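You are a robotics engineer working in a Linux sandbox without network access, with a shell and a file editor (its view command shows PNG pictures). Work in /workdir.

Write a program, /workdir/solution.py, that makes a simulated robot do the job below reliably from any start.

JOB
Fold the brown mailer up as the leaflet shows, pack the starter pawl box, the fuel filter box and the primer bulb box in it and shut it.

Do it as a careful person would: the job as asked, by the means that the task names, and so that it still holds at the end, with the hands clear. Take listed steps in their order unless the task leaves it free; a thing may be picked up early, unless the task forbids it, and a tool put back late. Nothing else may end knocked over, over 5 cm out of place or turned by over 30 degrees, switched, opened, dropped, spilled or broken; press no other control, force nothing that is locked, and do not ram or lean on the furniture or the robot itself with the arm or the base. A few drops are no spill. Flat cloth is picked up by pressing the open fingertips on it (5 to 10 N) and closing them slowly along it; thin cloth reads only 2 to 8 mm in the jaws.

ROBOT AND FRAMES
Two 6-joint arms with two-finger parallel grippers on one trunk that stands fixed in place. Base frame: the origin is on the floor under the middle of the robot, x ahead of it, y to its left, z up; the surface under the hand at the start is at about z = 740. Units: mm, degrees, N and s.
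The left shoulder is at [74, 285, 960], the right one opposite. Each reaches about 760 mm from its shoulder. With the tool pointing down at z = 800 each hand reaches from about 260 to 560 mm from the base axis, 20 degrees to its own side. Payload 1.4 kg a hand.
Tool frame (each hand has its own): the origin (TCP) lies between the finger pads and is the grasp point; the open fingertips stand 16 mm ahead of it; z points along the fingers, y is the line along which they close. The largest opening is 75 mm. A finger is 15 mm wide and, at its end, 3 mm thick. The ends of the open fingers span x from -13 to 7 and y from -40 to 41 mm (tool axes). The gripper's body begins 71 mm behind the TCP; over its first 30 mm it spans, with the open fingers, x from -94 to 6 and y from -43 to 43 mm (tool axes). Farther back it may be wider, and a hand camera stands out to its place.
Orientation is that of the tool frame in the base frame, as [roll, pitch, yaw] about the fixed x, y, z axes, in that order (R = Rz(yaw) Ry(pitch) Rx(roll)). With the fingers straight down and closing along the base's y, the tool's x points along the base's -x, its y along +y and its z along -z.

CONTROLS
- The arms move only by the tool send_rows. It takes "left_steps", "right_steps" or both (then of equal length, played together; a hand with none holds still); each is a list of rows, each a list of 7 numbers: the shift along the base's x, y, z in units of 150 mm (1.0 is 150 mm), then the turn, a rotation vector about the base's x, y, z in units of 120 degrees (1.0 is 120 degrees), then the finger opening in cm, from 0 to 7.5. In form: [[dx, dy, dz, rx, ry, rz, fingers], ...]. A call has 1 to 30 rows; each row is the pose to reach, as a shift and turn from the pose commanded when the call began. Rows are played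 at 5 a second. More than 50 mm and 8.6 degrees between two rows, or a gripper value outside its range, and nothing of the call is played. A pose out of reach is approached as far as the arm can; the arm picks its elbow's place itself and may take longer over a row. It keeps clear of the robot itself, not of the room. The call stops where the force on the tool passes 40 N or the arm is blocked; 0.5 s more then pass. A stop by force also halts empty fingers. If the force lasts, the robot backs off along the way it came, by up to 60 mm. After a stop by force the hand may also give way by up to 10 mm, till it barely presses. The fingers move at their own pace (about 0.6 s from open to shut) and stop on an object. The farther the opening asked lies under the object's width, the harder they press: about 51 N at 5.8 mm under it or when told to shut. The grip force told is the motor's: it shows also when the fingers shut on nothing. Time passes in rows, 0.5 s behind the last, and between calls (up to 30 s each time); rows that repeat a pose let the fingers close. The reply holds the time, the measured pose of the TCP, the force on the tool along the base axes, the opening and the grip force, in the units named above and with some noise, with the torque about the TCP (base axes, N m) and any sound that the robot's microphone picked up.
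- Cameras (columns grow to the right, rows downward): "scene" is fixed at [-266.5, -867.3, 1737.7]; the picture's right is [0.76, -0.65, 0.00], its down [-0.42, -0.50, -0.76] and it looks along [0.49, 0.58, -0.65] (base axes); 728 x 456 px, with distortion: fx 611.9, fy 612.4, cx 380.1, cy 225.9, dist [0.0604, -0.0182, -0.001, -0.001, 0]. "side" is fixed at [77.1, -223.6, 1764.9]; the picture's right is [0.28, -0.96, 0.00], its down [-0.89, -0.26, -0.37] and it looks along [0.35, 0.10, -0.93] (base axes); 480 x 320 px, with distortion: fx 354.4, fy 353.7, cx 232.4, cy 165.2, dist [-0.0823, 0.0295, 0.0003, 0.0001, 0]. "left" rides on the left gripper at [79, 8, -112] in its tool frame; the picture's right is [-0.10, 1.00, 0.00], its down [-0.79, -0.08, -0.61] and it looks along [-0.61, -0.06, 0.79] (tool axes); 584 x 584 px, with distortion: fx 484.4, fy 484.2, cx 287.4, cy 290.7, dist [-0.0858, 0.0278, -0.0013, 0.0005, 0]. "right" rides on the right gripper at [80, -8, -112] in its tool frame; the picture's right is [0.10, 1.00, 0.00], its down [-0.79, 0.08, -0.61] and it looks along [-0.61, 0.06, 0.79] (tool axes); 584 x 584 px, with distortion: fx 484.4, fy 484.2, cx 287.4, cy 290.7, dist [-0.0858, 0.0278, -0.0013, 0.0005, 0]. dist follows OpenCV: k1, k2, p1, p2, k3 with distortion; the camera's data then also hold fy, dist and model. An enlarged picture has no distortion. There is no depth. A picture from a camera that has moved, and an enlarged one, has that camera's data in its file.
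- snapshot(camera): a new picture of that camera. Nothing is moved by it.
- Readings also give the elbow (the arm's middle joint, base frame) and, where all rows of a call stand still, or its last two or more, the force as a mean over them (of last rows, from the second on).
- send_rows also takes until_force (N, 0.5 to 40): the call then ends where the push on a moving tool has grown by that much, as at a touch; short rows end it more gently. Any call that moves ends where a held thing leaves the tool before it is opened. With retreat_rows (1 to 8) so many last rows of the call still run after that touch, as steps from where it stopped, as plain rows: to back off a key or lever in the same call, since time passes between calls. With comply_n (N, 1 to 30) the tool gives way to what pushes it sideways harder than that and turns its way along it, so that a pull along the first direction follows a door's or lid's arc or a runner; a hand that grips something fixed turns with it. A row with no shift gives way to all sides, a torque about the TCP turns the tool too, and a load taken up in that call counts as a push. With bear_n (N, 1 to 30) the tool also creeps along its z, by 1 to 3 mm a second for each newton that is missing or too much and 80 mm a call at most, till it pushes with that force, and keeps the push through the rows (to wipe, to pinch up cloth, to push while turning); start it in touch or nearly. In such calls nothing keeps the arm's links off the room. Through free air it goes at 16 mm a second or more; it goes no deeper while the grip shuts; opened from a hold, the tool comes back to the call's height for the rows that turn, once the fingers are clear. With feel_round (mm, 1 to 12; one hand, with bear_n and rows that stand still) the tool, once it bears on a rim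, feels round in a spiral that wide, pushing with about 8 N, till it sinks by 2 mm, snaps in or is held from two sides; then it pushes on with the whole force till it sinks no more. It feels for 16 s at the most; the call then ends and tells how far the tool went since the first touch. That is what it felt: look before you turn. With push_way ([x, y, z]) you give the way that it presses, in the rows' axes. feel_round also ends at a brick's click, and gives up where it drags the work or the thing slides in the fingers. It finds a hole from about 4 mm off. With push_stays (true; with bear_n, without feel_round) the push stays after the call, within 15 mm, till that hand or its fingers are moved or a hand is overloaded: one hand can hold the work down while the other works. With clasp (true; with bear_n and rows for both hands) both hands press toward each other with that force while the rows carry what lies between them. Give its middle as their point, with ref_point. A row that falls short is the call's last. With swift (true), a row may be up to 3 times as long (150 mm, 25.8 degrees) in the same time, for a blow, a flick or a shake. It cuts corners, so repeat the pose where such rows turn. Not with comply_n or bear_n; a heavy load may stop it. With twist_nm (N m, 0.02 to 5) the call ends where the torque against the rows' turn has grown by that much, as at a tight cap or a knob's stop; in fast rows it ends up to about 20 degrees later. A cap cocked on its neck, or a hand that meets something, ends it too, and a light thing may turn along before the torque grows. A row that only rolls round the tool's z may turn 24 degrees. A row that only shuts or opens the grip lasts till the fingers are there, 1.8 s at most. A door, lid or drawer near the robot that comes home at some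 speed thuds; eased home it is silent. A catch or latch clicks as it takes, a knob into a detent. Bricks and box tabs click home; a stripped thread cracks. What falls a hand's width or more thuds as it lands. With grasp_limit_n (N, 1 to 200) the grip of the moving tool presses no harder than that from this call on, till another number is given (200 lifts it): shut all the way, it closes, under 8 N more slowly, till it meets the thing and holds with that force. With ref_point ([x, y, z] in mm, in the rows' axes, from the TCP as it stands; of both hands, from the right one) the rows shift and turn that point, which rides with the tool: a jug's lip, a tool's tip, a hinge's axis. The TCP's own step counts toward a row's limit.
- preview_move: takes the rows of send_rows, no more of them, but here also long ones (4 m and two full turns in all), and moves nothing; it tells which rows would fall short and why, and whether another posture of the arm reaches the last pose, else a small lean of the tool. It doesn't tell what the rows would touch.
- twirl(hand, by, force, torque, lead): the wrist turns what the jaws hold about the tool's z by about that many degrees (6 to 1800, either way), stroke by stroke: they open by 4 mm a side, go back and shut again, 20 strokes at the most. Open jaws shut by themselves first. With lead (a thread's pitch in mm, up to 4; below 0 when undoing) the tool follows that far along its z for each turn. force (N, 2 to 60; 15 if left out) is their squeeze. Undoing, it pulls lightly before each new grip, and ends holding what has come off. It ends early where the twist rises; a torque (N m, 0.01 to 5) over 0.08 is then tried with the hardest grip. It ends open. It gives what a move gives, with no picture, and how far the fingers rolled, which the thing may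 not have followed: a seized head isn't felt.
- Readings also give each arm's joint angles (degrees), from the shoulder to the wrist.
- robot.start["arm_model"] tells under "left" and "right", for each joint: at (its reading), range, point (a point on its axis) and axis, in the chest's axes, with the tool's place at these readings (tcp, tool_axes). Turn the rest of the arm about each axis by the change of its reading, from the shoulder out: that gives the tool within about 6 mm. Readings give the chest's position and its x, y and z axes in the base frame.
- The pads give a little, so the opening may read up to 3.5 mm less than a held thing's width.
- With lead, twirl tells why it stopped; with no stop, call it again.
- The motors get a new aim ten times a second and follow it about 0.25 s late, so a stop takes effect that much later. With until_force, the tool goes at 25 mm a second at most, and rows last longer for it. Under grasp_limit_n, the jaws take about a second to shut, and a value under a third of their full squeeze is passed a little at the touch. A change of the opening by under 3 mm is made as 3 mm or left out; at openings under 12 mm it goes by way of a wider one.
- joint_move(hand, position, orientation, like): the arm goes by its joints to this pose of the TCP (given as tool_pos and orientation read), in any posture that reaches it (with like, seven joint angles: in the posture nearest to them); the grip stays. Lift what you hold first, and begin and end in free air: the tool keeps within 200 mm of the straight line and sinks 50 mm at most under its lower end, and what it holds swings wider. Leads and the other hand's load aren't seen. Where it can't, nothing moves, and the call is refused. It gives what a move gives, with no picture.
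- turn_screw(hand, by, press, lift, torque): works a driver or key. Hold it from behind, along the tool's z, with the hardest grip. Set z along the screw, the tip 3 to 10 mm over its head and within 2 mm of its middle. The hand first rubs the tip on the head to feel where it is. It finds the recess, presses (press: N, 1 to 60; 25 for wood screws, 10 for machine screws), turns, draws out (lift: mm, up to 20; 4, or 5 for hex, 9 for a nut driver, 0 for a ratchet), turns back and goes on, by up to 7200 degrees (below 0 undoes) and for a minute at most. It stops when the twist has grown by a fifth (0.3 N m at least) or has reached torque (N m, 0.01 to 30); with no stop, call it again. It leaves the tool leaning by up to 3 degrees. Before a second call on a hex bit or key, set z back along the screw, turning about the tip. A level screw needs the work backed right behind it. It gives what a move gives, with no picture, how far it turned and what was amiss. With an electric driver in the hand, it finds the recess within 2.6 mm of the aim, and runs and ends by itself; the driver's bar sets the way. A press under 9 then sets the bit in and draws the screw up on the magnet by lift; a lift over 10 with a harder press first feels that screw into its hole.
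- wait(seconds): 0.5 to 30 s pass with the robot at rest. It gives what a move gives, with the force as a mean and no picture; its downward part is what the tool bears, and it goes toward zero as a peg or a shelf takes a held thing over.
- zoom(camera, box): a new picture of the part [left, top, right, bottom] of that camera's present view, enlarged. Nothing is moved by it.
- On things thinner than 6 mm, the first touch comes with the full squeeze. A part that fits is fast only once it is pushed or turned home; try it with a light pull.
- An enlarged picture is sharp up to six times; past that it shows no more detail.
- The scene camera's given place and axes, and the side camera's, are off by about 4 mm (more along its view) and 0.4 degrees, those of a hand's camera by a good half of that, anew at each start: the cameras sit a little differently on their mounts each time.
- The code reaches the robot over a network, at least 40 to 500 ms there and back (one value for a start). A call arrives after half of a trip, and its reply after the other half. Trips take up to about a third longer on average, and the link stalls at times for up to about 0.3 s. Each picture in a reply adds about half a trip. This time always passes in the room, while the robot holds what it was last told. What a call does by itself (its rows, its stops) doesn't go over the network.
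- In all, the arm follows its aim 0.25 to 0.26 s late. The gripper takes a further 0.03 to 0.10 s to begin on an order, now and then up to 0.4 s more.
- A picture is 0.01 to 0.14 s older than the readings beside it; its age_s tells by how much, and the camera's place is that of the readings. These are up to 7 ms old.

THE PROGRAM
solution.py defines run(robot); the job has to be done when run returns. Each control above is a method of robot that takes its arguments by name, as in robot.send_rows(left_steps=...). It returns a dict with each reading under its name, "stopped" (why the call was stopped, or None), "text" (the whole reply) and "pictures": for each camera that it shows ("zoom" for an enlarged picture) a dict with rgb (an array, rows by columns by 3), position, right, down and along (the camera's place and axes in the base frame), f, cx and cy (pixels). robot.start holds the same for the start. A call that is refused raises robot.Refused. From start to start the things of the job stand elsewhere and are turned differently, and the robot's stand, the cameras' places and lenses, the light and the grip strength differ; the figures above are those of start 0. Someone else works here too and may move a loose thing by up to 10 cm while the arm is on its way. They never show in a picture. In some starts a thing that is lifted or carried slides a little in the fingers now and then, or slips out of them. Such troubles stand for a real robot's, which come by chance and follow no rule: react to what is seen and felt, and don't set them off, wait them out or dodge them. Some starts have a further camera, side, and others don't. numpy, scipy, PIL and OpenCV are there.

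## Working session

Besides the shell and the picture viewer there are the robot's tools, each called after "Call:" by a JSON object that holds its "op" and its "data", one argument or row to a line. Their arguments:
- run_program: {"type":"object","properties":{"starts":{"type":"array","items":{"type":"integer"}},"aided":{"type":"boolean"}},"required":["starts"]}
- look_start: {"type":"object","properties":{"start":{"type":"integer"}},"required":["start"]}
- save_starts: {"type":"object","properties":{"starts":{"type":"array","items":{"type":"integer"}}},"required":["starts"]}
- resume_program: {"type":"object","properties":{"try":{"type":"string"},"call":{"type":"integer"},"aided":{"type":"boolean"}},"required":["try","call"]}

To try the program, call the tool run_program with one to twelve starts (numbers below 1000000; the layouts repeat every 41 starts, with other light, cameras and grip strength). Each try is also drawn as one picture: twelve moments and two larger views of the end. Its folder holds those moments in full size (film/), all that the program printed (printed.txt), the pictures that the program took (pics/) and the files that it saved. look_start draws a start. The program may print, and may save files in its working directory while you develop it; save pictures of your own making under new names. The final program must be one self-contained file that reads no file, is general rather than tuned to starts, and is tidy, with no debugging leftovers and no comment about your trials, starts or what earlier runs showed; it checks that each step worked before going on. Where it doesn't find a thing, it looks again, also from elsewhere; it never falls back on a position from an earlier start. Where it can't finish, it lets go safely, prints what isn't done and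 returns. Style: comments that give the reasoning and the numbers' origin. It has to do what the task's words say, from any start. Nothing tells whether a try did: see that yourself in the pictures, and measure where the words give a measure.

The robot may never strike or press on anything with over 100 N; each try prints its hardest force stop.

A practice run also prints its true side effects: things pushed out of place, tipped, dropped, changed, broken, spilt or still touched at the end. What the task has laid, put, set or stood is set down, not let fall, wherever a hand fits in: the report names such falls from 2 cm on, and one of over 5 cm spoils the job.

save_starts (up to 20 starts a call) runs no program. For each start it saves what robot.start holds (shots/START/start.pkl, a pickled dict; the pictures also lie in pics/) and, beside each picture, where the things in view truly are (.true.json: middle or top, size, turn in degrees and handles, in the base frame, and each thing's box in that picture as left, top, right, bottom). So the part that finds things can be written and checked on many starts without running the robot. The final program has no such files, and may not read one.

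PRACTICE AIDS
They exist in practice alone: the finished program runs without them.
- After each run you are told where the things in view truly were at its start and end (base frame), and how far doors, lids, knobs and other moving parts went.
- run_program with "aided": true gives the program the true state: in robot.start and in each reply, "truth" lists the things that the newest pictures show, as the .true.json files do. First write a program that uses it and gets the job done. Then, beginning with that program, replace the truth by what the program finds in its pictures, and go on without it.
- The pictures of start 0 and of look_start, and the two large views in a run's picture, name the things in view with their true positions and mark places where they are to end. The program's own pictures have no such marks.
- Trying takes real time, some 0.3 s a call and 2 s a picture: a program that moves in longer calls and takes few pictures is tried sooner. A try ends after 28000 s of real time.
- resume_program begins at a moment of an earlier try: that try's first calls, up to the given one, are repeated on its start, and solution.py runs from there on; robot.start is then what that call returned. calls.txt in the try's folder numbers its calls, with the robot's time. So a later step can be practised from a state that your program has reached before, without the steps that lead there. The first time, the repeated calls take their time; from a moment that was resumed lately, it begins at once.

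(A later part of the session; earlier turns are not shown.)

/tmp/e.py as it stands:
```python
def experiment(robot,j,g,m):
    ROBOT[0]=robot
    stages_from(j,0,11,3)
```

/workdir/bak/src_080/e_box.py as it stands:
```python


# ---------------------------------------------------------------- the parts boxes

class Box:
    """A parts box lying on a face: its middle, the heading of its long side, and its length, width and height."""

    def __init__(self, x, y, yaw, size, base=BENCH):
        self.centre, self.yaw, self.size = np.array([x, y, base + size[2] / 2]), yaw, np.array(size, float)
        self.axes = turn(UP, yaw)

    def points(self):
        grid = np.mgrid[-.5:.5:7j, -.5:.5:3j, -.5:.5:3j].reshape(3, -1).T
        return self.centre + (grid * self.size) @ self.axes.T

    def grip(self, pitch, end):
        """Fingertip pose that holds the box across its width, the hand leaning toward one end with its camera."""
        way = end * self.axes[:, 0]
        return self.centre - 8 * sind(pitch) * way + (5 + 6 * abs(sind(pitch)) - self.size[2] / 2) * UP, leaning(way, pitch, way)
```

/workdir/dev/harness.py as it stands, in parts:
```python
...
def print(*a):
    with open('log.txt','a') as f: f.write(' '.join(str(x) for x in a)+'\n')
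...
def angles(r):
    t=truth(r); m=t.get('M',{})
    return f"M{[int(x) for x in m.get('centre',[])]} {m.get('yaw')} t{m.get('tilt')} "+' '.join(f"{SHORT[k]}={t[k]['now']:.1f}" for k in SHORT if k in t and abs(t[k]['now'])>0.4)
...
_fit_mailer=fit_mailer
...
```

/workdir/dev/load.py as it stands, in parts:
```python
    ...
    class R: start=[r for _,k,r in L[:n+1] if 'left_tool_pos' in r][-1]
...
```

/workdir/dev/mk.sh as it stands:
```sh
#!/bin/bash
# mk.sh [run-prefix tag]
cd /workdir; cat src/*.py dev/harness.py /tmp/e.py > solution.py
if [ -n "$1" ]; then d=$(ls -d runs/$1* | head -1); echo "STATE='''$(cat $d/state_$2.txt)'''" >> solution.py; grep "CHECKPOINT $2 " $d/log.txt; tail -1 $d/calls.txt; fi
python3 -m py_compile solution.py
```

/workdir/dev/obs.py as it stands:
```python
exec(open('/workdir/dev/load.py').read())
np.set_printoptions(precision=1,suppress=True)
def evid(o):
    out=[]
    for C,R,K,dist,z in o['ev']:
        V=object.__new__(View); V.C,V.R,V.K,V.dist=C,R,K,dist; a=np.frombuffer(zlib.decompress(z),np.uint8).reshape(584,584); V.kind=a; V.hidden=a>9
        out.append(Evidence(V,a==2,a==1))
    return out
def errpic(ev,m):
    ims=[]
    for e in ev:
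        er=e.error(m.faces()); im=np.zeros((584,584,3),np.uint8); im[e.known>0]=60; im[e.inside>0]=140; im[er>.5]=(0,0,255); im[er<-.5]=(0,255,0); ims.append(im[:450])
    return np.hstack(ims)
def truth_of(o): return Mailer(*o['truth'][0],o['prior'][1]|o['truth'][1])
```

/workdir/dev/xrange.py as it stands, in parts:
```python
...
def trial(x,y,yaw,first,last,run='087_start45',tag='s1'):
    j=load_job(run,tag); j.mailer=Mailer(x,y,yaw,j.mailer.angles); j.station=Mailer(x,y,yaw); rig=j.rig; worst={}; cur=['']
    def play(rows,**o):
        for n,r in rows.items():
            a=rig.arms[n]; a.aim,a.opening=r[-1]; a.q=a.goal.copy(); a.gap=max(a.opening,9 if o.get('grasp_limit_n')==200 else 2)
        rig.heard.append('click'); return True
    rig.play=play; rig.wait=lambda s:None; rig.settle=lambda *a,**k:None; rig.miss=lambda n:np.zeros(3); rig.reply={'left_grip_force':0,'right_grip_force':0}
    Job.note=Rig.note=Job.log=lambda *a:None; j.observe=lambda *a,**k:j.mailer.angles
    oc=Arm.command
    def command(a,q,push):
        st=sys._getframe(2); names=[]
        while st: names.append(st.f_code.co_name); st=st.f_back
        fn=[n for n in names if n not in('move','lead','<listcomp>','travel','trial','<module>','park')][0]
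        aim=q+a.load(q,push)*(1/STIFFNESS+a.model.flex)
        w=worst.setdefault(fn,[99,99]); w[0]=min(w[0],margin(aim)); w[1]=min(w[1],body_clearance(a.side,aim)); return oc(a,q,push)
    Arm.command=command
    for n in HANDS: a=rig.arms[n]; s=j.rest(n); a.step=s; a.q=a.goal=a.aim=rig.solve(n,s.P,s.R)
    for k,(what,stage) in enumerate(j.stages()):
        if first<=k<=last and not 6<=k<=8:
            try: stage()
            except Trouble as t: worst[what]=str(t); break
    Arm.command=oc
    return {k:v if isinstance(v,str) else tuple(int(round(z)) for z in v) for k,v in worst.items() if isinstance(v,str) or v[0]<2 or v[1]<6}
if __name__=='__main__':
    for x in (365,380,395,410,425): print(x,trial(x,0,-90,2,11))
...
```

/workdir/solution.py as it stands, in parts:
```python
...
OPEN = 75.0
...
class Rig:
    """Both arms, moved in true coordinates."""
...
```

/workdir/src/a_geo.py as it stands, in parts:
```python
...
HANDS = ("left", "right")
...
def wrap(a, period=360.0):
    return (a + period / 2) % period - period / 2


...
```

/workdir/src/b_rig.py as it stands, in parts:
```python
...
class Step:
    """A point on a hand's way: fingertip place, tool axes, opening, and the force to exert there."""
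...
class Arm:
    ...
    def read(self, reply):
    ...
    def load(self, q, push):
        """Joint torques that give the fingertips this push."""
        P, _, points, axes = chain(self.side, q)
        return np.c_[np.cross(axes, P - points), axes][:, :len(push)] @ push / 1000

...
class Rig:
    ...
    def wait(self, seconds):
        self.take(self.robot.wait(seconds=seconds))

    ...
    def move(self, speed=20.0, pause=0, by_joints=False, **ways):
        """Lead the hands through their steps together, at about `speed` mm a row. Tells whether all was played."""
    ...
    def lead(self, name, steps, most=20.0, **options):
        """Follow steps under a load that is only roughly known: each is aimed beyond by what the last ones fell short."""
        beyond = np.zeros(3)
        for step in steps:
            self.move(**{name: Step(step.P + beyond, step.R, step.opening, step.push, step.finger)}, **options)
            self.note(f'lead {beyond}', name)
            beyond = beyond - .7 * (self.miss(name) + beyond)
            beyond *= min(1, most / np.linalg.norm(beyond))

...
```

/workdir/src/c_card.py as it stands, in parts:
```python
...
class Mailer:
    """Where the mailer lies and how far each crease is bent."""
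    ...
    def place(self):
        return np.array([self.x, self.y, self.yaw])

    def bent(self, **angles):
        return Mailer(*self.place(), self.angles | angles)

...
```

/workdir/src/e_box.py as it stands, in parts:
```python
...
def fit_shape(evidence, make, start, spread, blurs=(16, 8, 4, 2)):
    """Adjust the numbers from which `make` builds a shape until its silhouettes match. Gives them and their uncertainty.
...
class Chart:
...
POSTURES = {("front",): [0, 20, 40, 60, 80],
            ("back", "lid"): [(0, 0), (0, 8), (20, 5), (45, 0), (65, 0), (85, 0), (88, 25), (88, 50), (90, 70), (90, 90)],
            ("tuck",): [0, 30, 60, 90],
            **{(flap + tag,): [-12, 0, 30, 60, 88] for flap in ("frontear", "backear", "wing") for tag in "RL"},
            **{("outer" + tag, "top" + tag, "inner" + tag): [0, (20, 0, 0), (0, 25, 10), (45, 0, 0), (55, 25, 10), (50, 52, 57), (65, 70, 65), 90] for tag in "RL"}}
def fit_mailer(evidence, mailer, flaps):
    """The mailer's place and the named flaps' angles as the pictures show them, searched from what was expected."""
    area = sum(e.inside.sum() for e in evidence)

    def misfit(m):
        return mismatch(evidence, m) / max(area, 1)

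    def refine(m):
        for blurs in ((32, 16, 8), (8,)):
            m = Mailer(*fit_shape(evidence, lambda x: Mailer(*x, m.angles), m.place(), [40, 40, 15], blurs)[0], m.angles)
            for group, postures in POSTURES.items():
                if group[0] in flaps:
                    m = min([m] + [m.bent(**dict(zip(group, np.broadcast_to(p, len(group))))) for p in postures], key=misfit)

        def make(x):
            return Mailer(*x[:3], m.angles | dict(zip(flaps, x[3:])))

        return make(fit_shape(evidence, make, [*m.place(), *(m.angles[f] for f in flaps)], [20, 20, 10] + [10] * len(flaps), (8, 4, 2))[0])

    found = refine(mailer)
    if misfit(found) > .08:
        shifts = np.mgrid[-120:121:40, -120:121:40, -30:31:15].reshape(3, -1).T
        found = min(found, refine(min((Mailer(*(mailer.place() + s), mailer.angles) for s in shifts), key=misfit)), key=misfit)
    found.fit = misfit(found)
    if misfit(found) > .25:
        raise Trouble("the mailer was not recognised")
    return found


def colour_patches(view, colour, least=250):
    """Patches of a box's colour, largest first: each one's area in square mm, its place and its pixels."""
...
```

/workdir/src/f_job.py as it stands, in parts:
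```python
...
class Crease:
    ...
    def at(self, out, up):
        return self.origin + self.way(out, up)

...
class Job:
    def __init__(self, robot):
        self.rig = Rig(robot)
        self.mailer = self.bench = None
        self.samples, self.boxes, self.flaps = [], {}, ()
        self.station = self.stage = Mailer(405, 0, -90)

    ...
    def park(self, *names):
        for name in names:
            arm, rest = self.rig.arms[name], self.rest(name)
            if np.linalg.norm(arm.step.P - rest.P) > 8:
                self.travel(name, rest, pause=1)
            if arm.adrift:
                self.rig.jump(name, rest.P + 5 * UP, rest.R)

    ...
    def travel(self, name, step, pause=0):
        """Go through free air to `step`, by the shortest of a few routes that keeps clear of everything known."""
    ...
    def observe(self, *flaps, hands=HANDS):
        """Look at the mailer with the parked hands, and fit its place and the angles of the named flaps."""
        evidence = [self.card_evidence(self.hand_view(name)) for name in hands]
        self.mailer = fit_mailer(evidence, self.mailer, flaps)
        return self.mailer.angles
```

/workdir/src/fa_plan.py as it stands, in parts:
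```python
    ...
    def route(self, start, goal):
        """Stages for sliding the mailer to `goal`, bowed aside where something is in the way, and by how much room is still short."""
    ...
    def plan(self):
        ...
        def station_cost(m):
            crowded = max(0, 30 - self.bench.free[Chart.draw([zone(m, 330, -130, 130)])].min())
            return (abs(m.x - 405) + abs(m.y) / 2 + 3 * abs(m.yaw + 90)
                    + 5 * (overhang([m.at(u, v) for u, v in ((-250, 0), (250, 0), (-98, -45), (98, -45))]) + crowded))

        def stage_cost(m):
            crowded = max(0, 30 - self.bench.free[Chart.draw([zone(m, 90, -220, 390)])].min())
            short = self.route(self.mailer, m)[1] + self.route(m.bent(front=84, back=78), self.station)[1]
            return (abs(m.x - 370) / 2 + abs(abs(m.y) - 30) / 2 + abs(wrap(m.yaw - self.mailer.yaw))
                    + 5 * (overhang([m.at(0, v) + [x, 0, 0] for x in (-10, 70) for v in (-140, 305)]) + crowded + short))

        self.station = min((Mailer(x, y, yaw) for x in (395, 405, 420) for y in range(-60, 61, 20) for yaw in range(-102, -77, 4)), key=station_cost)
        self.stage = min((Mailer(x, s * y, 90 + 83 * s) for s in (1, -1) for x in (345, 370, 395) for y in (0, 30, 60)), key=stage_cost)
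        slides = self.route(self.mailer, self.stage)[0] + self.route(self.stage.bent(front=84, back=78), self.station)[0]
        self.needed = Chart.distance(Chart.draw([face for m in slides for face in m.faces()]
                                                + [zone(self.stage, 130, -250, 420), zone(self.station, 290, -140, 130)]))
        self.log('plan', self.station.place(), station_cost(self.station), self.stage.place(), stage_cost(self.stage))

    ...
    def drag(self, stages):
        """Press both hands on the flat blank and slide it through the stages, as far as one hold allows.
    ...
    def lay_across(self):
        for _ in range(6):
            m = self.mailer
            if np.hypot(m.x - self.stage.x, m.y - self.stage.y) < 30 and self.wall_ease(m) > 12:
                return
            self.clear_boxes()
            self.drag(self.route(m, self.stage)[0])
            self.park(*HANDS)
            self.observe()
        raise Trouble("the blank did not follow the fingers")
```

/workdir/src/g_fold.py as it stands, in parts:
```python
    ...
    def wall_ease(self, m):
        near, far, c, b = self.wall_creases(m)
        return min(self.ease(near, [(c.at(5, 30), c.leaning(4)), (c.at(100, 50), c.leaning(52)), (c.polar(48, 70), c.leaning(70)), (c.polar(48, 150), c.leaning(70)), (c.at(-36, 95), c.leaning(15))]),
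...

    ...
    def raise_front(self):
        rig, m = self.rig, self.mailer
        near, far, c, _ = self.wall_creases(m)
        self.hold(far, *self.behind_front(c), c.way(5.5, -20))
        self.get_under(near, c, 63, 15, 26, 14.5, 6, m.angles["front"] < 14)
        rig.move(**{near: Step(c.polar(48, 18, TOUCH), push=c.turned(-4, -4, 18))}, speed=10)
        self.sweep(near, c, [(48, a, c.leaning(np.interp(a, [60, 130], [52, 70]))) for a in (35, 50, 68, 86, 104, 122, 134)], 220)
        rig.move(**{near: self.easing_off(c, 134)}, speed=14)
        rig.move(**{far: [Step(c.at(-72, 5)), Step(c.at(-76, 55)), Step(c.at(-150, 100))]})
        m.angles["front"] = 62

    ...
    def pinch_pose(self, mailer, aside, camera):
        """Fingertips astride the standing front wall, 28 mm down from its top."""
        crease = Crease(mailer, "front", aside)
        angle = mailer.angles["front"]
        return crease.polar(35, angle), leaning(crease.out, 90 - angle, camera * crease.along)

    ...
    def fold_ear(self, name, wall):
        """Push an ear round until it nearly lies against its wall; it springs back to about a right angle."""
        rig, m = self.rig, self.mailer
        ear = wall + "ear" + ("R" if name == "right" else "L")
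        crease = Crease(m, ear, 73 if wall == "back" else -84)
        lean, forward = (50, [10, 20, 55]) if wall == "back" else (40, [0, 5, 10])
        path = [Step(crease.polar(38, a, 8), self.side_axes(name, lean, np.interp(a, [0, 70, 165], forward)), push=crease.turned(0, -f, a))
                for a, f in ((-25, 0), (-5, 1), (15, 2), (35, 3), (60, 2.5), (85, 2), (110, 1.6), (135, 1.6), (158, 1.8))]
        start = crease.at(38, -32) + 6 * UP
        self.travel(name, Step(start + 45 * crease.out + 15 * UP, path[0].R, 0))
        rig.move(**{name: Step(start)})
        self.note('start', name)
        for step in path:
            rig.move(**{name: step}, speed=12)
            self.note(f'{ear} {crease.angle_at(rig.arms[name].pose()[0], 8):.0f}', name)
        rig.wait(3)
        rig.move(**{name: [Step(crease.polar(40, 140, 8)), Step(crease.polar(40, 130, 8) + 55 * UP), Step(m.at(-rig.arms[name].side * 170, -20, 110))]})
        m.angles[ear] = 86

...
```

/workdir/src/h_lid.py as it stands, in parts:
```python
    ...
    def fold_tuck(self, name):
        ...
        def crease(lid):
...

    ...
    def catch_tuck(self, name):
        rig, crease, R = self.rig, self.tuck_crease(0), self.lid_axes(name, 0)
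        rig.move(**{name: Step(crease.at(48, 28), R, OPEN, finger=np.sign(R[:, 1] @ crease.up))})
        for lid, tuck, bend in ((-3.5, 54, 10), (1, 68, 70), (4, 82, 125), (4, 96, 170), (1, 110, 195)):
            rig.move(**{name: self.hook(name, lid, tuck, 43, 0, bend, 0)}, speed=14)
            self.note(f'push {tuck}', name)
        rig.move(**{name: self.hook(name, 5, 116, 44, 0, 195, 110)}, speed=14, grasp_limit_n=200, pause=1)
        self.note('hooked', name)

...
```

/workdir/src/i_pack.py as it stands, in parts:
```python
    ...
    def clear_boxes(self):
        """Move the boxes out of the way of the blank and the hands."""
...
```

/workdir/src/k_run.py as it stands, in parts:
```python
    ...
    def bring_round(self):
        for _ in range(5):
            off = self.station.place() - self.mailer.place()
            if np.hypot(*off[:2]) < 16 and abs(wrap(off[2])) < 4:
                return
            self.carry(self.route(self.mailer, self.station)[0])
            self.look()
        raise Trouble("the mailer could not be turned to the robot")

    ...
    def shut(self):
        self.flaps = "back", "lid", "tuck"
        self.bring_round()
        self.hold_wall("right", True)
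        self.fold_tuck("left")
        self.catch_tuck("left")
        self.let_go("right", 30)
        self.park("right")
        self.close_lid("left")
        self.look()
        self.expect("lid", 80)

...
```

View /tmp/a.png

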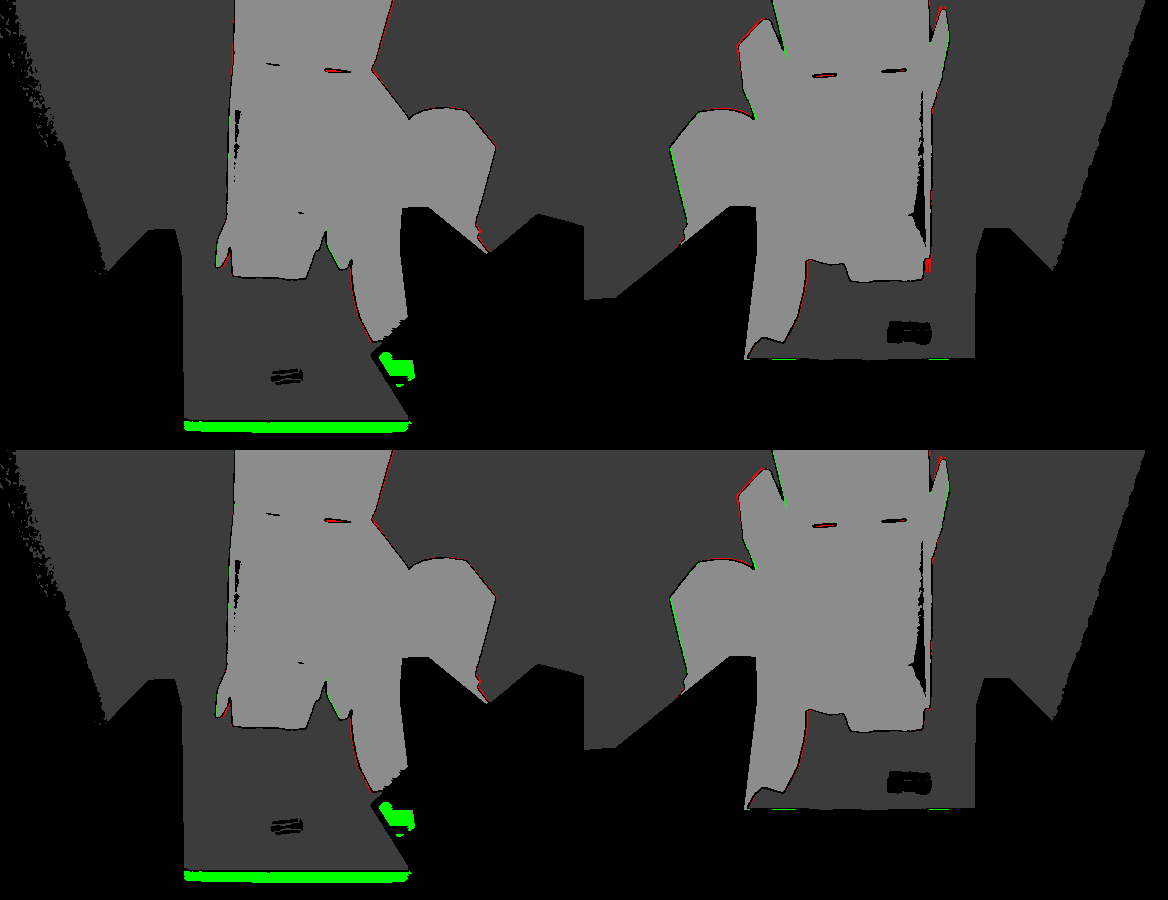

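```bash
cd /workdir && python3 - <<'E'
def sub(f,a,b,n=1):
    s=open(f).read(); assert a in s,(f,a); open(f,'w').write(s.replace(a,b,n))
sub('src/e_box.py','''                    m = min([m] + [m.bent(**dict(zip(group, np.broadcast_to(p, len(group))))) for p in postures], key=misfit)
''','''                    other = min((m.bent(**dict(zip(group, np.broadcast_to(p, len(group))))) for p in postures), key=misfit)
                    if misfit(other) < misfit(m) - .002:  # a flap within the outline could stand at any angle
                        m = other
''')
sub('src/e_box.py','[-12, 0, 30, 60, 88]','[-12, 30, 60, 88]')
sub('src/e_box.py','''**{(flap + tag,): [-12, 30, 60, 88] for flap in ("frontear", "backear", "wing") for tag in "RL"},''','''**{(flap + tag,): [-12, 0, 30, 60, 88] for flap in ("frontear", "backear", "wing") for tag in "RL"},''')
sub('src/fa_plan.py','abs(m.x - 405)','abs(m.x - 398)')
sub('src/fa_plan.py','for x in (395, 405, 420) for y in range(-60, 61, 20) for yaw in range(-102, -77, 4)','for x in (398, 410) for y in range(-60, 61, 20) for yaw in range(-98, -81, 4)')
sub('src/f_job.py','Mailer(405, 0, -90)','Mailer(398, 0, -90)')
sub('src/k_run.py','np.hypot(*off[:2]) < 16 and','abs(off[0]) < 13 and abs(off[1]) < 18 and')
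sub('src/g_fold.py','        rig.wait(3)\n','        if wall == "back":\n            rig.wait(3)\n')
sub('src/g_fold.py','63, 15, 26, 14.5, 6,','63, 15, 26, 14, 6,')
sub('src/b_rig.py','beyond *= min(1, most / np.linalg.norm(beyond))','beyond *= most / max(most, np.linalg.norm(beyond))')
E
cat > dev/evalfit.py <<'E'
exec(open('/workdir/dev/obs.py').read())
import sys
from multiprocessing import Pool
def one(a):
    d,o=a; ev=evid(o)
    try: m=_fit_mailer(ev,Mailer(*o['prior'][0],o['prior'][1]),o['flaps'])
    except Trouble as t: return f"{d} {o['call']} {t}"
    tp,tr=o['truth']; bad=[f"{f} {m.angles[f]:.0f}/{tr[f]:.0f}(p{o['prior'][1][f]:.0f})" for f in o['flaps'] if f in tr and abs(m.angles[f]-tr[f])>11]
    e=np.array([m.x-tp[0],m.y-tp[1],wrap(m.yaw-tp[2])]) if tp else np.zeros(3)
    if bad or abs(e).max()>2.6: return f"{d} {o['call']} {e} fit {m.fit:.3f} "+' '.join(bad)
A=[(d.split('/')[1],o) for d in sorted(glob.glob('runs/*/obs.pkl')) if d.split('/')[1]>=sys.argv[1] for o in pickle.load(open(d,'rb'))]
with Pool(os.cpu_count()) as p: R=[r for r in p.map(one,A) if r]
print(len(A),len(R)); print('\n'.join(R))
E
nproc; OMP_NUM_THREADS=1 python3 dev/evalfit.py 000
```

```text
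2
156 129
083_start41 89 [ 9.1 -0.5 -0.2] fit 0.023 
083_start41 98 [ 8.6  0.1 -0. ] fit 0.021 
083_start41 131 [ 8.7 -0.6 -0.1] fit 0.023 
083_start41 170 [ 9.3 -0.8  0. ] fit 0.025 
083_start41 185 [ 8.1 -0.3  0.3] fit 0.027 
083_start41 187 [ 7.8 -0.4  0.4] fit 0.025 
083_start41 202 [ 8.4 -0.5 -0.3] fit 0.026 
083_start41 213 [10.   0.4  0.2] fit 0.027 
083_start41 222 [ 9.   1.3 -0.5] fit 0.026 
083_start41 253 [ 9.6  1.  -0.5] fit 0.023 frontearL 70/87(p86)
083_start41 284 [ 9.5  0.8 -0.1] fit 0.023 
083_start41 304 [ 9.5  0.3 -0.2] fit 0.023 
083_start41 306 [ 9.6  0.4 -0.2] fit 0.024 innerR 14/1(p11)
083_start41 315 [ 9.   0.4 -0. ] fit 0.024 innerR 14/1(p14)
083_start41 334 [ 9.7  0.5 -0.4] fit 0.025 topR 18/30(p17) innerR 18/2(p14)
083_start44 94 [ 9.3 -1.3  0.6] fit 0.005 
083_start44 103 [ 8.1 -0.1 -0.1] fit 0.003 
083_start44 112 [ 7.8 -0.7  0.2] fit 0.003 
083_start44 148 [7.7 0.3 0.2] fit 0.004 
083_start44 185 [ 8.8 -0.4  0.1] fit 0.008 
083_start44 200 [ 7.9 -0.4  0.3] fit 0.005 
083_start44 202 [ 7.6 -0.3  0.2] fit 0.007 front 63/79(p62)
083_start44 217 [ 7.1 -0.2 -0.1] fit 0.006 
083_start44 227 [8.9 0.1 0. ] fit 0.003 
083_start44 241 [ 8.8 -0.5 -0. ] fit 0.003 
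083_start44 272 [ 8.8 -0.8  0.1] fit 0.003 frontearL 38/87(p86)
083_start44 303 [ 8.8  0.1 -0. ] fit 0.004 
083_start44 323 [ 9.4 -0.7  0.2] fit 0.004 
083_start44 355 [ 8.7 -1.   0.1] fit 0.003 topR 62/39(p90)
083_start44 357 [ 8.6 -0.9  0. ] fit 0.003 topR 55/39(p62)
083_start44 389 [ 9.1 -0.3 -0.5] fit 0.003 
083_start48 119 [-2.8 -1.7  0.2] fit 0.011 
083_start48 170 [-4.4 -0.9 -0.1] fit 0.014 
083_start48 225 [-1.7 -0.   0.8] fit 0.007 frontearL 59/87(p45)
083_start48 292 [-0.9  0.   0.7] fit 0.006 topR 12/29(p0)
083_start48 294 [-0.6  0.   0.7] fit 0.007 topR 13/29(p12) innerR 19/7(p13)
083_start48 317 [-1.   0.3  0.6] fit 0.006 topR 17/31(p13)
083_start51 100 [ 4.4 -0.  -0.7] fit 0.010 
085_start41 18 [ 8.   0.5 -0.3] fit 0.022 
085_start41 29 [ 9.9  0.6 -0.4] fit 0.033 
085_start41 39 [ 8.9  0.7 -0.3] fit 0.029 
085_start41 76 [ 9.  -0.3 -0.3] fit 0.030 
085_start41 113 [ 8.7  0.6 -0.2] fit 0.030 
085_start41 162 [13.8 -2.6 -0.9] fit 0.066 
085_start41 168 [8.9 0.6 0.2] fit 0.027 innerR 9/28(p0)
085_start41 178 [8.8 1.1 0.2] fit 0.028 topR 26/-1(p24) innerR 10/28(p9)
085_start41 196 [11.  -0.3  0.2] fit 0.029 
085_start41 223 [9.8 0.3 0.2] fit 0.029 topR 53/33(p90)
086_start41 37 [9.8 0.3 0.5] fit 0.030 topR 61/40(p90)
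086_start41 39 [9.7 0.4 0.5] fit 0.030 topR 52/40(p61)
086_start41 68 [ 8.7  1.  -0.5] fit 0.034 
086_start41 102 [8.9 1.1 0.3] fit 0.044 
086_start41 180 [ 8.8  0.1 -0.3] fit 0.051 
086_start41 208 [9.6 0.1 0.2] fit 0.049 
086_start41 254 [ 9.6  0.9 -0.3] fit 0.051 
087_start42 91 [ 8.4 -1.9 -0.2] fit 0.007 
087_start42 100 [ 8.7 -1.8  0.5] fit 0.007 
087_start42 133 [ 8.1 -1.6 -0.4] fit 0.007 
087_start42 169 [ 8.9 -1.  -0.5] fit 0.008 
087_start42 185 [ 7.9 -1.4  0.3] fit 0.006 
087_start42 200 [ 7.9 -0.7 -0.2] fit 0.011 
087_start42 209 [ 8.  -1.5 -0.4] fit 0.010 
087_start42 244 [ 7.8 -1.3 -0.4] fit 0.014 frontearL -0/95(p86)
087_start42 246 [ 7.7 -1.2 -0.3] fit 0.013 frontearL -0/95(p-0)
087_start42 254 [ 8.4 -0.6 -0.7] fit 0.012 frontearL 61/95(p61)
087_start42 289 [ 9.  -0.8 -0.4] fit 0.006 
087_start42 322 [9.3 0.2 0.2] fit 0.009 topR 42/56(p0) innerR 47/32(p0)
087_start42 332 [ 8.5 -0.9 -0.6] fit 0.008 topR 38/56(p42) innerR 51/31(p47)
087_start42 365 [8.9 0.  0.3] fit 0.008 
087_start42 400 [ 8.7 -0.8  0. ] fit 0.013 
087_start42 477 [ 8.9 -0.9  0.2] fit 0.019 
087_start42 505 [ 7.9 -1.2  0.4] fit 0.031 
087_start42 526 [ 9.5 -1.1  0. ] fit 0.018 
087_start42 549 [ 9.2 -2.3  0.2] fit 0.016 
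087_start43 102 [-5.8  2.5  0.1] fit 0.013 
087_start43 143 [-6.6  1.9  0.2] fit 0.018 
087_start43 181 [-7.   1.9  0.5] fit 0.015 
087_start43 197 [-7.2  2.8  0.7] fit 0.019 
087_start43 209 [-5.9  3.3  0.3] fit 0.015 
087_start43 222 [-6.2  3.7 -0.2] fit 0.013 
087_start43 257 [-7.   2.4 -0.3] fit 0.014 frontearL 1/97(p86)
087_start43 259 [-7.   2.4 -0.2] fit 0.014 frontearL 1/97(p1)
087_start43 267 [-7.1  2.3  0.5] fit 0.015 frontearL 60/97(p60)
087_start43 302 [-5.9  3.1  0.7] fit 0.011 
087_start43 304 [-5.9  2.9  0.7] fit 0.011 frontearR 25/95(p18)
087_start43 312 [-6.3  2.8  0.6] fit 0.012 frontearR 60/95(p60)
087_start43 350 [-5.5  3.9  0. ] fit 0.013 
087_start43 384 [-6.   3.7  0.6] fit 0.020 
087_start43 460 [-6.3  2.6  0.6] fit 0.022 
087_start43 488 [-5.9  2.   0.6] fit 0.023 
087_start43 509 [-5.9  2.9  0.5] fit 0.021 
087_start43 531 [-6.2  4.3  0.5] fit 0.032 
087_start45 254 [ 0.1  0.9 -0.7] fit 0.034 frontearL -0/96(p86)
087_start45 256 [ 0.1  1.  -0.7] fit 0.034 frontearL -0/96(p-0)
087_start45 264 [ 0.3  0.2 -0.2] fit 0.033 frontearL 61/96(p60)
087_start46 87 [-8.8  2.6  0.6] fit 0.007 
087_start46 96 [-8.3  3.4  0.5] fit 0.006 
087_start46 116 [-9.5  3.6  0.3] fit 0.005 
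087_start46 132 [-8.9  3.4  0.2] fit 0.005 
087_start47 205 [-2.9 -1.   0.2] fit 0.020 front 63/87(p65)
087_start49 94 [ 1.2 -3.8 -1. ] fit 0.011 
087_start49 103 [ 1.2 -3.3 -0.4] fit 0.011 
087_start49 142 [ 1.3 -3.  -0.5] fit 0.009 
087_start49 182 [ 2.9 -3.7 -0.8] fit 0.014 
087_start49 200 [ 1.4 -4.  -0.9] fit 0.015 front 66/89(p70)
087_start51 107 [ 4.3 -0.3  0.1] fit 0.009 
087_start51 116 [ 4.4  0.5 -0.1] fit 0.009 
087_start51 125 [ 4.3  0.3 -0.5] fit 0.010 
087_start51 162 [ 2.9  0.2 -0.6] fit 0.010 
087_start51 201 [ 3.4 -0.5 -0.5] fit 0.010 
087_start51 219 [ 2.4 -0.7 -0.3] fit 0.018 front 69/88(p67)
087_start52 81 [-9.8 -4.4 -0.4] fit 0.005 
087_start52 90 [-9.4 -4.  -0.6] fit 0.006 
087_start52 125 [-9.6 -1.8 -0.8] fit 0.007 
087_start52 161 [-8.9 -3.3 -0.8] fit 0.009 
087_start52 177 [-10.7  -4.3  -0.5] fit 0.012 front 101/88(p88)
087_start52 189 [-8.6 -4.  -0.5] fit 0.011 
087_start52 199 [-9.2 -3.5 -0.6] fit 0.010 
087_start52 234 [-8.4 -3.5 -0.4] fit 0.010 frontearL 19/96(p86)
087_start52 236 [-8.3 -3.6 -0.5] fit 0.009 frontearL 28/96(p19)
087_start52 244 [-9.5 -4.  -0.2] fit 0.011 frontearL 60/96(p60)
087_start52 279 [-9.1 -4.2 -0.2] fit 0.005 
087_start52 281 [-9.2 -4.2 -0.2] fit 0.006 frontearR 39/96(p35)
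087_start52 289 [-9.4 -4.  -0.2] fit 0.007 frontearR 60/96(p60)
087_start52 327 [-9.2 -3.8 -0.5] fit 0.008 
087_start52 361 [-8.9 -4.2 -0.8] fit 0.009 
087_start52 457 [-9.5 -4.4 -0.2] fit 0.019 
087_start52 485 [-9.2 -4.9 -0.2] fit 0.022 
087_start52 530 [-9.5 -3.6 -1.1] fit 0.021 
```

```bash
cd /workdir && python3 - <<'E'
f='src/e_box.py'; s=open(f).read()
a=s.index('    def refine(m):'); b=s.index('    found = refine(mailer)')
s=s[:a]+'''    def make(x):
        return Mailer(*x[:3], mailer.angles | dict(zip(flaps, x[3:])))

    def refine(m):
        m = make(fit_shape(evidence, make, m.place(), [40, 40, 15], (32, 16, 8))[0])
        for blurs in ((16, 8), (8, 4), (4, 2)):
            for group, postures in POSTURES.items():
                if group[0] in flaps:
                    expected = m.bent(**{flap: mailer.angles[flap] for flap in group})
                    m = min([m] + [m.bent(**dict(zip(group, np.broadcast_to(p, len(group))))) for p in postures], key=misfit)
                    if misfit(expected) < misfit(m) + .002:  # a flap within the outline could stand at any angle
                        m = expected
            m = make(fit_shape(evidence, make, [*m.place(), *(m.angles[f] for f in flaps)], [20, 20, 10] + [10] * len(flaps), blurs)[0])
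        return m

'''+s[b:]
open(f,'w').write(s)
f='dev/evalfit.py'; s=open(f).read()
s=s.replace("if bad or abs(e).max()>2.6:","if bad or abs(e[2])>1.5 or abs(e).max()>12:").replace("{e} fit","fit")
open(f,'w').write(s)
E
OMP_NUM_THREADS=1 python3 dev/evalfit.py 000
```

```text
156 34
083_start41 306 fit 0.024 innerR 15/1(p11)
083_start41 315 fit 0.024 innerR 15/1(p14)
083_start41 334 fit 0.025 innerR 19/2(p14)
083_start44 202 fit 0.007 front 64/79(p62)
083_start44 355 fit 0.003 topR 59/39(p90)
083_start44 357 fit 0.003 topR 56/39(p62)
083_start48 225 fit 0.007 frontearL 58/87(p45)
083_start48 292 fit 0.006 topR 14/29(p0)
083_start48 294 fit 0.007 topR 16/29(p12)
083_start48 317 fit 0.006 topR 14/31(p13)
085_start41 162 fit 0.066 
085_start41 168 fit 0.027 innerR 9/28(p0)
085_start41 178 fit 0.028 topR 26/-1(p24) innerR 10/28(p9)
085_start41 223 fit 0.029 topR 54/33(p90)
086_start41 37 fit 0.030 topR 54/40(p90)
086_start41 39 fit 0.030 topR 52/40(p61)
087_start42 246 fit 0.013 frontearL -0/95(p-0)
087_start42 254 fit 0.012 frontearL 62/95(p61)
087_start42 322 fit 0.009 topR 38/56(p0) innerR 51/32(p0)
087_start42 332 fit 0.008 topR 39/56(p42) innerR 50/31(p47)
087_start43 259 fit 0.014 frontearL 1/97(p1)
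087_start43 267 fit 0.015 frontearL 60/97(p60)
087_start43 304 fit 0.011 frontearR 25/95(p18)
087_start43 312 fit 0.012 frontearR 60/95(p60)
087_start45 256 fit 0.034 frontearL -0/96(p-0)
087_start45 264 fit 0.033 frontearL 61/96(p60)
087_start47 205 fit 0.020 front 63/87(p65)
087_start49 200 fit 0.015 front 69/89(p70)
087_start51 219 fit 0.018 front 70/88(p67)
087_start52 177 fit 0.011 front 104/88(p88)
087_start52 236 fit 0.009 frontearL 28/96(p19)
087_start52 244 fit 0.011 frontearL 60/96(p60)
087_start52 281 fit 0.006 frontearR 39/96(p35)
087_start52 289 fit 0.007 frontearR 60/96(p60)
```

```bash
cd /workdir && python3 - <<'E'
def sub(f,a,b,n=1):
    s=open(f).read(); assert a in s,(f,a); open(f,'w').write(s.replace(a,b,n))
sub('src/g_fold.py','angle = mailer.angles["front"]\n','angle = min(90, mailer.angles["front"])\n')
sub('src/fa_plan.py','''            m = self.mailer
            if np.hypot(m.x - self.stage.x, m.y - self.stage.y) < 30 and self.wall_ease(m) > 12:
                return
            self.clear_boxes()
            self.drag(self.route(m, self.stage)[0])
            self.park(*HANDS)
            self.observe()
''','''            self.clear_boxes()
            self.observe()
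            m = self.mailer
            if np.hypot(m.x - self.stage.x, m.y - self.stage.y) < 30 and self.wall_ease(m) > 12:
                return
            self.drag(self.route(m, self.stage)[0])
''')
sub('src/k_run.py','''        self.fold_tuck("left")
''','''        if self.mailer.angles["tuck"] < 35:
            self.fold_tuck("left")
''')
sub('src/h_lid.py','''        rig.move(**{name: Step(crease.at(48, 28), R, OPEN, finger=np.sign(R[:, 1] @ crease.up))})
''','''        self.travel(name, Step(crease.at(48, 28), R, OPEN, finger=np.sign(R[:, 1] @ crease.up)))
''')
E
cat > /tmp/t.py <<'E'
exec(open('/workdir/dev/xrange.py').read().replace("__main__","no").replace("Job.note=Rig.note=Job.log=lambda *a:None","Job.note=Rig.note=lambda *a:None"))
print(trial(398,0,-90,11,11,'087_start45','s10'))
print(trial(412,0,-90,11,11,'087_start45','s10'))
E
python3 /tmp/t.py
```

```text
travel right 0.0 2 [157.2   5.1]
travel left 0.0 1 [157.3  36.5]
travel left 0.0 2 [38.  18.9]
travel right 0.0 2 [  9.  125.1]
travel left 0.0 2 [ -9.6 157.4]
{'shutting the lid': 'the lid flap stands at 1 degrees'}
travel right 0.0 2 [157.2   5.1]
travel left 0.0 1 [157.3  36.5]
travel left 0.0 3 [38. 18.]
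travel right 0.0 2 [  9.  125.2]
travel left 0.0 2 [ -9.6 157.4]
{'catch_tuck': (1, 99), 'shutting the lid': 'the lid flap stands at 1 degrees'}
```

```bash
cd /workdir && dev/mk.sh
```

```text
(no output)
```

Call:
{"op": "run_program", "data": {
  "starts": [42,43,44,46,47,48,49,50,51,53],
  "aided": true
}}

```text
start 42: the program ran to its end; ended at 919 s after 507 calls; force stops 0; side effects: none; picture: runs/088_start42/film.png
truly, at the start (base frame, mm): brown mailer middle [434.0, -120.0, 741.0], turned -112.0 degrees; starter pawl box middle [461.0, 239.0, 751.0], turned -129.0 degrees; brown mailer inside top [438.0, -122.0, 743.0], turned -112.0 degrees; fuel filter box middle [360.0, 203.0, 752.0], turned -105.0 degrees; primer bulb box middle [481.0, -471.0, 750.0], turned 18.0 degrees; brown mailer left front ear middle [398.0, 23.0, 741.0], turned to -0.0 degrees (shut 90.0, open 0.0); brown mailer front wall middle [353.0, -88.0, 741.0], turned to 0.0 degrees (shut 90.0, open 0.0); brown mailer right front ear middle [309.0, -200.0, 741.0], turned to -0.0 degrees (shut 90.0, open 0.0); brown mailer right outer wall middle [386.0, -241.0, 741.0], turned to -0.0 degrees (shut 90.0, open 0.0); brown mailer right wall top middle [373.0, -273.0, 741.0], turned to 0.0 degrees (shut 90.0, open 0.0); brown mailer left outer wall middle [482.0, 1.0, 741.0], turned to -0.0 degrees (shut 90.0, open 0.0); brown mailer right inner wall middle [361.0, -305.0, 741.0], turned to 0.0 degrees (shut 90.0, open 0.0); brown mailer left wall top middle [495.0, 33.0, 741.0], turned to 0.0 degrees (shut 90.0, open 0.0); brown mailer left inner wall middle [508.0, 65.0, 741.0], turned to 0.0 degrees (shut 90.0, open 0.0); brown mailer right back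 ear middle [470.0, -264.0, 741.0], turned to 0.0 degrees (shut 90.0, open 0.0); brown mailer back wall middle [516.0, -153.0, 741.0], turned to -0.0 degrees (shut 90.0, open 0.0)
truly, at the end (base frame, mm): brown mailer middle [376.0, -3.0, 741.0], turned -90.0 degrees; starter pawl box middle [383.0, 53.0, 754.0], turned -180.0 degrees; brown mailer inside top [380.0, -3.0, 743.0], turned -90.0 degrees; fuel filter box middle [385.0, 5.0, 755.0], turned 0.0 degrees; primer bulb box middle [387.0, -54.0, 753.0], turned 1.0 degrees; brown mailer right wall top middle [376.0, -98.0, 804.0], turned to 90.5 degrees (shut 90.0, open 0.0); brown mailer left wall top middle [376.0, 92.0, 804.0], turned to 90.8 degrees (shut 90.0, open 0.0); brown mailer right lid wing middle [377.0, -90.0, 779.0], turned to 90.1 degrees (shut 90.0, open 0.0); brown mailer right outer wall middle [376.0, -101.0, 773.0], turned to 89.6 degrees (shut 90.0, open 0.0); brown mailer left lid wing middle [377.0, 85.0, 779.0], turned to 89.1 degrees (shut 90.0, open 0.0); brown mailer left outer wall middle [376.0, 96.0, 773.0], turned to 89.6 degrees (shut 90.0, open 0.0); brown mailer right front ear middle [344.0, -98.0, 772.0], turned to 89.5 degrees (shut 90.0, open 0.0); brown mailer right inner wall middle [376.0, -94.0, 773.0], turned to 88.8 degrees (shut 90.0, open 0.0); brown mailer left front ear middle [344.0, 92.0, 772.0], turned to 89.5 degrees (shut 90.0, open 0.0); brown mailer left inner wall middle [376.0, 89.0, 773.0], turned to 88.6 degrees (shut 90.0, open 0.0); brown mailer right back ear middle [407.0, -98.0, 771.0], turned to 89.5 degrees (shut 90.0, open 0.0)
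truly, parts that move: brown mailer left front ear turns from 90 (shut) to 0 (open) degrees: -0 at the start, -38 to 168.5 on the way, 89.5 at the end; brown mailer front wall turns from 90 (shut) to 0 (open) degrees: 0 at the start, 0 to 151 on the way, 89.3 at the end; brown mailer right front ear turns from 90 (shut) to 0 (open) degrees: -0 at the start, -38 to 166.9 on the way, 89.5 at the end; brown mailer right outer wall turns from 90 (shut) to 0 (open) degrees: -0 at the start, -0.1 to 90.4 on the way, 89.6 at the end; brown mailer right wall top turns from 90 (shut) to 0 (open) degrees: 0 at the start, 0 to 96.6 on the way, 90.5 at the end; brown mailer left outer wall turns from 90 (shut) to 0 (open) degrees: -0 at the start, -0 to 90.4 on the way, 89.6 at the end; brown mailer right inner wall turns from 90 (shut) to 0 (open) degrees: 0 at the start, 0 to 110 on the way, 88.8 at the end; brown mailer left wall top turns from 90 (shut) to 0 (open) degrees: 0 at the start, 0 to 99.2 on the way, 90.8 at the end

start 43: the program ran to its end; ended at 146 s after 85 calls; force stops 0; side effects: none; picture: runs/088_start43/film.png
truly, at the start (base frame, mm): brown mailer middle [376.0, -56.0, 741.0], turned 164.0 degrees; starter pawl box middle [261.0, 216.0, 751.0], turned 105.0 degrees; brown mailer inside top [375.0, -60.0, 743.0], turned 164.0 degrees; fuel filter box middle [390.0, 234.0, 752.0], turned -103.0 degrees; primer bulb box middle [212.0, -384.0, 750.0], turned -133.0 degrees; brown mailer back wall middle [352.0, -141.0, 741.0], turned to -0.0 degrees (shut 90.0, open 0.0); brown mailer lid middle [328.0, -224.0, 741.0], turned to -0.0 degrees (shut 90.0, open 0.0); brown mailer left back ear middle [467.0, -173.0, 741.0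], turned to 0.0 degrees (shut 90.0, open 0.0); brown mailer left lid wing middle [434.0, -255.0, 741.0], turned to 0.0 degrees (shut 90.0, open 0.0); brown mailer right front ear middle [285.0, 60.0, 741.0], turned to -0.0 degrees (shut 90.0, open 0.0); brown mailer right back ear middle [237.0, -106.0, 741.0], turned to 0.0 degrees (shut 90.0, open 0.0); brown mailer right lid wing middle [222.0, -194.0, 741.0], turned to 0.0 degrees (shut 90.0, open 0.0); brown mailer tuck flap middle [305.0, -303.0, 741.0], turned to -0.0 degrees (shut 90.0, open 0.0); brown mailer front wall middle [400.0, 28.0, 741.0], turned to 0.0 degrees (shut 90.0, open 0.0); brown mailer left outer wall middle [501.0, -92.0, 741.0], turned to -0.0 degrees (shut 90.0, open 0.0); brown mailer right outer wall middle [251.0, -20.0, 741.0], turned to -0.0 degrees (shut 90.0, open 0.0)
truly, at the end (base frame, mm): brown mailer middle [376.0, -56.0, 741.0], turned 164.0 degrees; starter pawl box middle [261.0, 216.0, 751.0], turned 105.0 degrees; brown mailer inside top [375.0, -60.0, 743.0], turned 164.0 degrees; fuel filter box middle [390.0, 234.0, 752.0], turned -103.0 degrees; primer bulb box middle [177.0, -366.0, 750.0], turned -122.0 degrees; brown mailer lid middle [328.0, -224.0, 741.0], turned to -0.0 degrees (shut 90.0, open 0.0); brown mailer left lid wing middle [434.0, -255.0, 741.0], turned to 0.0 degrees (shut 90.0, open 0.0); brown mailer back wall middle [352.0, -141.0, 741.0], turned to -0.0 degrees (shut 90.0, open 0.0); brown mailer tuck flap middle [305.0, -303.0, 741.0], turned to -0.0 degrees (shut 90.0, open 0.0); brown mailer left back ear middle [467.0, -173.0, 741.0], turned to 0.0 degrees (shut 90.0, open 0.0); brown mailer right lid wing middle [222.0, -194.0, 741.0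], turned to 0.0 degrees (shut 90.0, open 0.0); brown mailer right back ear middle [237.0, -106.0, 741.0], turned to 0.0 degrees (shut 90.0, open 0.0); brown mailer right front ear middle [285.0, 60.0, 741.0], turned to -0.0 degrees (shut 90.0, open 0.0); brown mailer left outer wall middle [501.0, -92.0, 741.0], turned to -0.0 degrees (shut 90.0, open 0.0); brown mailer front wall middle [400.0, 28.0, 741.0], turned to 0.0 degrees (shut 90.0, open 0.0); brown mailer left wall top middle [534.0, -102.0, 741.0], turned to 0.0 degrees (shut 90.0, open 0.0)
truly, parts that move: brown mailer back wall turns from 90 (shut) to 0 (open) degrees: -0 at the start, -0 to -0 on the way, -0 at the end; brown mailer lid turns from 90 (shut) to 0 (open) degrees: -0 at the start, -0 to -0 on the way, -0 at the end; brown mailer left back ear turns from 90 (shut) to 0 (open) degrees: 0 at the start, 0 to 0 on the way, 0 at the end; brown mailer left lid wing turns from 90 (shut) to 0 (open) degrees: 0 at the start, 0 to 0 on the way, 0 at the end; brown mailer right front ear turns from 90 (shut) to 0 (open) degrees: -0 at the start, -0 to -0 on the way, -0 at the end; brown mailer right back ear turns from 90 (shut) to 0 (open) degrees: 0 at the start, 0 to 0 on the way, 0 at the end; brown mailer right lid wing turns from 90 (shut) to 0 (open) degrees: 0 at the start, 0 to 0 on the way, 0 at the end; brown mailer tuck flap turns from 90 (shut) to 0 (open) degrees: -0 at the start, -0 to -0 on the way, -0 at the end

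start 44: the program ran to its end; ended at 1146 s after 586 calls; force stops 2, the hardest at 40 N; side effects: none; picture: runs/088_start44/film.png
truly, at the start (base frame, mm): brown mailer middle [440.0, -225.0, 741.0], turned -58.0 degrees; starter pawl box middle [491.0, 197.0, 751.0], turned -70.0 degrees; brown mailer inside top [443.0, -223.0, 743.0], turned -58.0 degrees; fuel filter box middle [394.0, 303.0, 752.0], turned -64.0 degrees; primer bulb box middle [600.0, -518.0, 750.0], turned -67.0 degrees; brown mailer front wall middle [366.0, -271.0, 741.0], turned to 0.0 degrees (shut 90.0, open 0.0); brown mailer left front ear middle [303.0, -169.0, 741.0], turned to -0.0 degrees (shut 90.0, open 0.0); brown mailer left outer wall middle [371.0, -114.0, 741.0], turned to -0.0 degrees (shut 90.0, open 0.0); brown mailer right front ear middle [430.0, -372.0, 741.0], turned to -0.0 degrees (shut 90.0, open 0.0); brown mailer left wall top middle [353.0, -85.0, 741.0], turned to 0.0 degrees (shut 90.0, open 0.0); brown mailer left inner wall middle [335.0, -56.0, 741.0], turned to 0.0 degrees (shut 90.0, open 0.0); brown mailer right outer wall middle [509.0, -335.0, 741.0], turned to -0.0 degrees (shut 90.0, open 0.0); brown mailer back wall middle [515.0, -178.0, 741.0], turned to -0.0 degrees (shut 90.0, open 0.0); brown mailer left back ear middle [450.0, -77.0, 741.0], turned to 0.0 degrees (shut 90.0, open 0.0); brown mailer right wall top middle [527.0, -365.0, 741.0], turned to 0.0 degrees (shut 90.0, open 0.0); brown mailer right back ear middle [577.0, -281.0, 741.0], turned to 0.0 degrees (shut 90.0, open 0.0)
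truly, at the end (base frame, mm): brown mailer middle [374.0, -4.0, 741.0], turned -90.0 degrees; starter pawl box middle [381.0, 55.0, 754.0], turned -1.0 degrees; brown mailer inside top [378.0, -4.0, 743.0], turned -90.0 degrees; fuel filter box middle [381.0, 8.0, 755.0], turned -1.0 degrees; primer bulb box middle [380.0, -54.0, 753.0], turned 0.0 degrees; brown mailer right wall top middle [374.0, -99.0, 805.0], turned to 89.0 degrees (shut 90.0, open 0.0); brown mailer left wall top middle [375.0, 92.0, 805.0], turned to 88.7 degrees (shut 90.0, open 0.0); brown mailer right lid wing middle [375.0, -91.0, 779.0], turned to 89.9 degrees (shut 90.0, open 0.0); brown mailer right outer wall middle [374.0, -102.0, 773.0], turned to 89.6 degrees (shut 90.0, open 0.0); brown mailer right inner wall middle [374.0, -95.0, 774.0], turned to 90.3 degrees (shut 90.0, open 0.0); brown mailer left lid wing middle [376.0, 84.0, 779.0], turned to 89.2 degrees (shut 90.0, open 0.0); brown mailer left outer wall middle [375.0, 95.0, 773.0], turned to 89.6 degrees (shut 90.0, open 0.0); brown mailer left front ear middle [343.0, 92.0, 772.0], turned to 89.5 degrees (shut 90.0, open 0.0); brown mailer right back ear middle [405.0, -99.0, 771.0], turned to 89.5 degrees (shut 90.0, open 0.0); brown mailer left inner wall middle [375.0, 88.0, 774.0], turned to 90.6 degrees (shut 90.0, open 0.0); brown mailer left back ear middle [406.0, 91.0, 771.0], turned to 89.5 degrees (shut 90.0, open 0.0)
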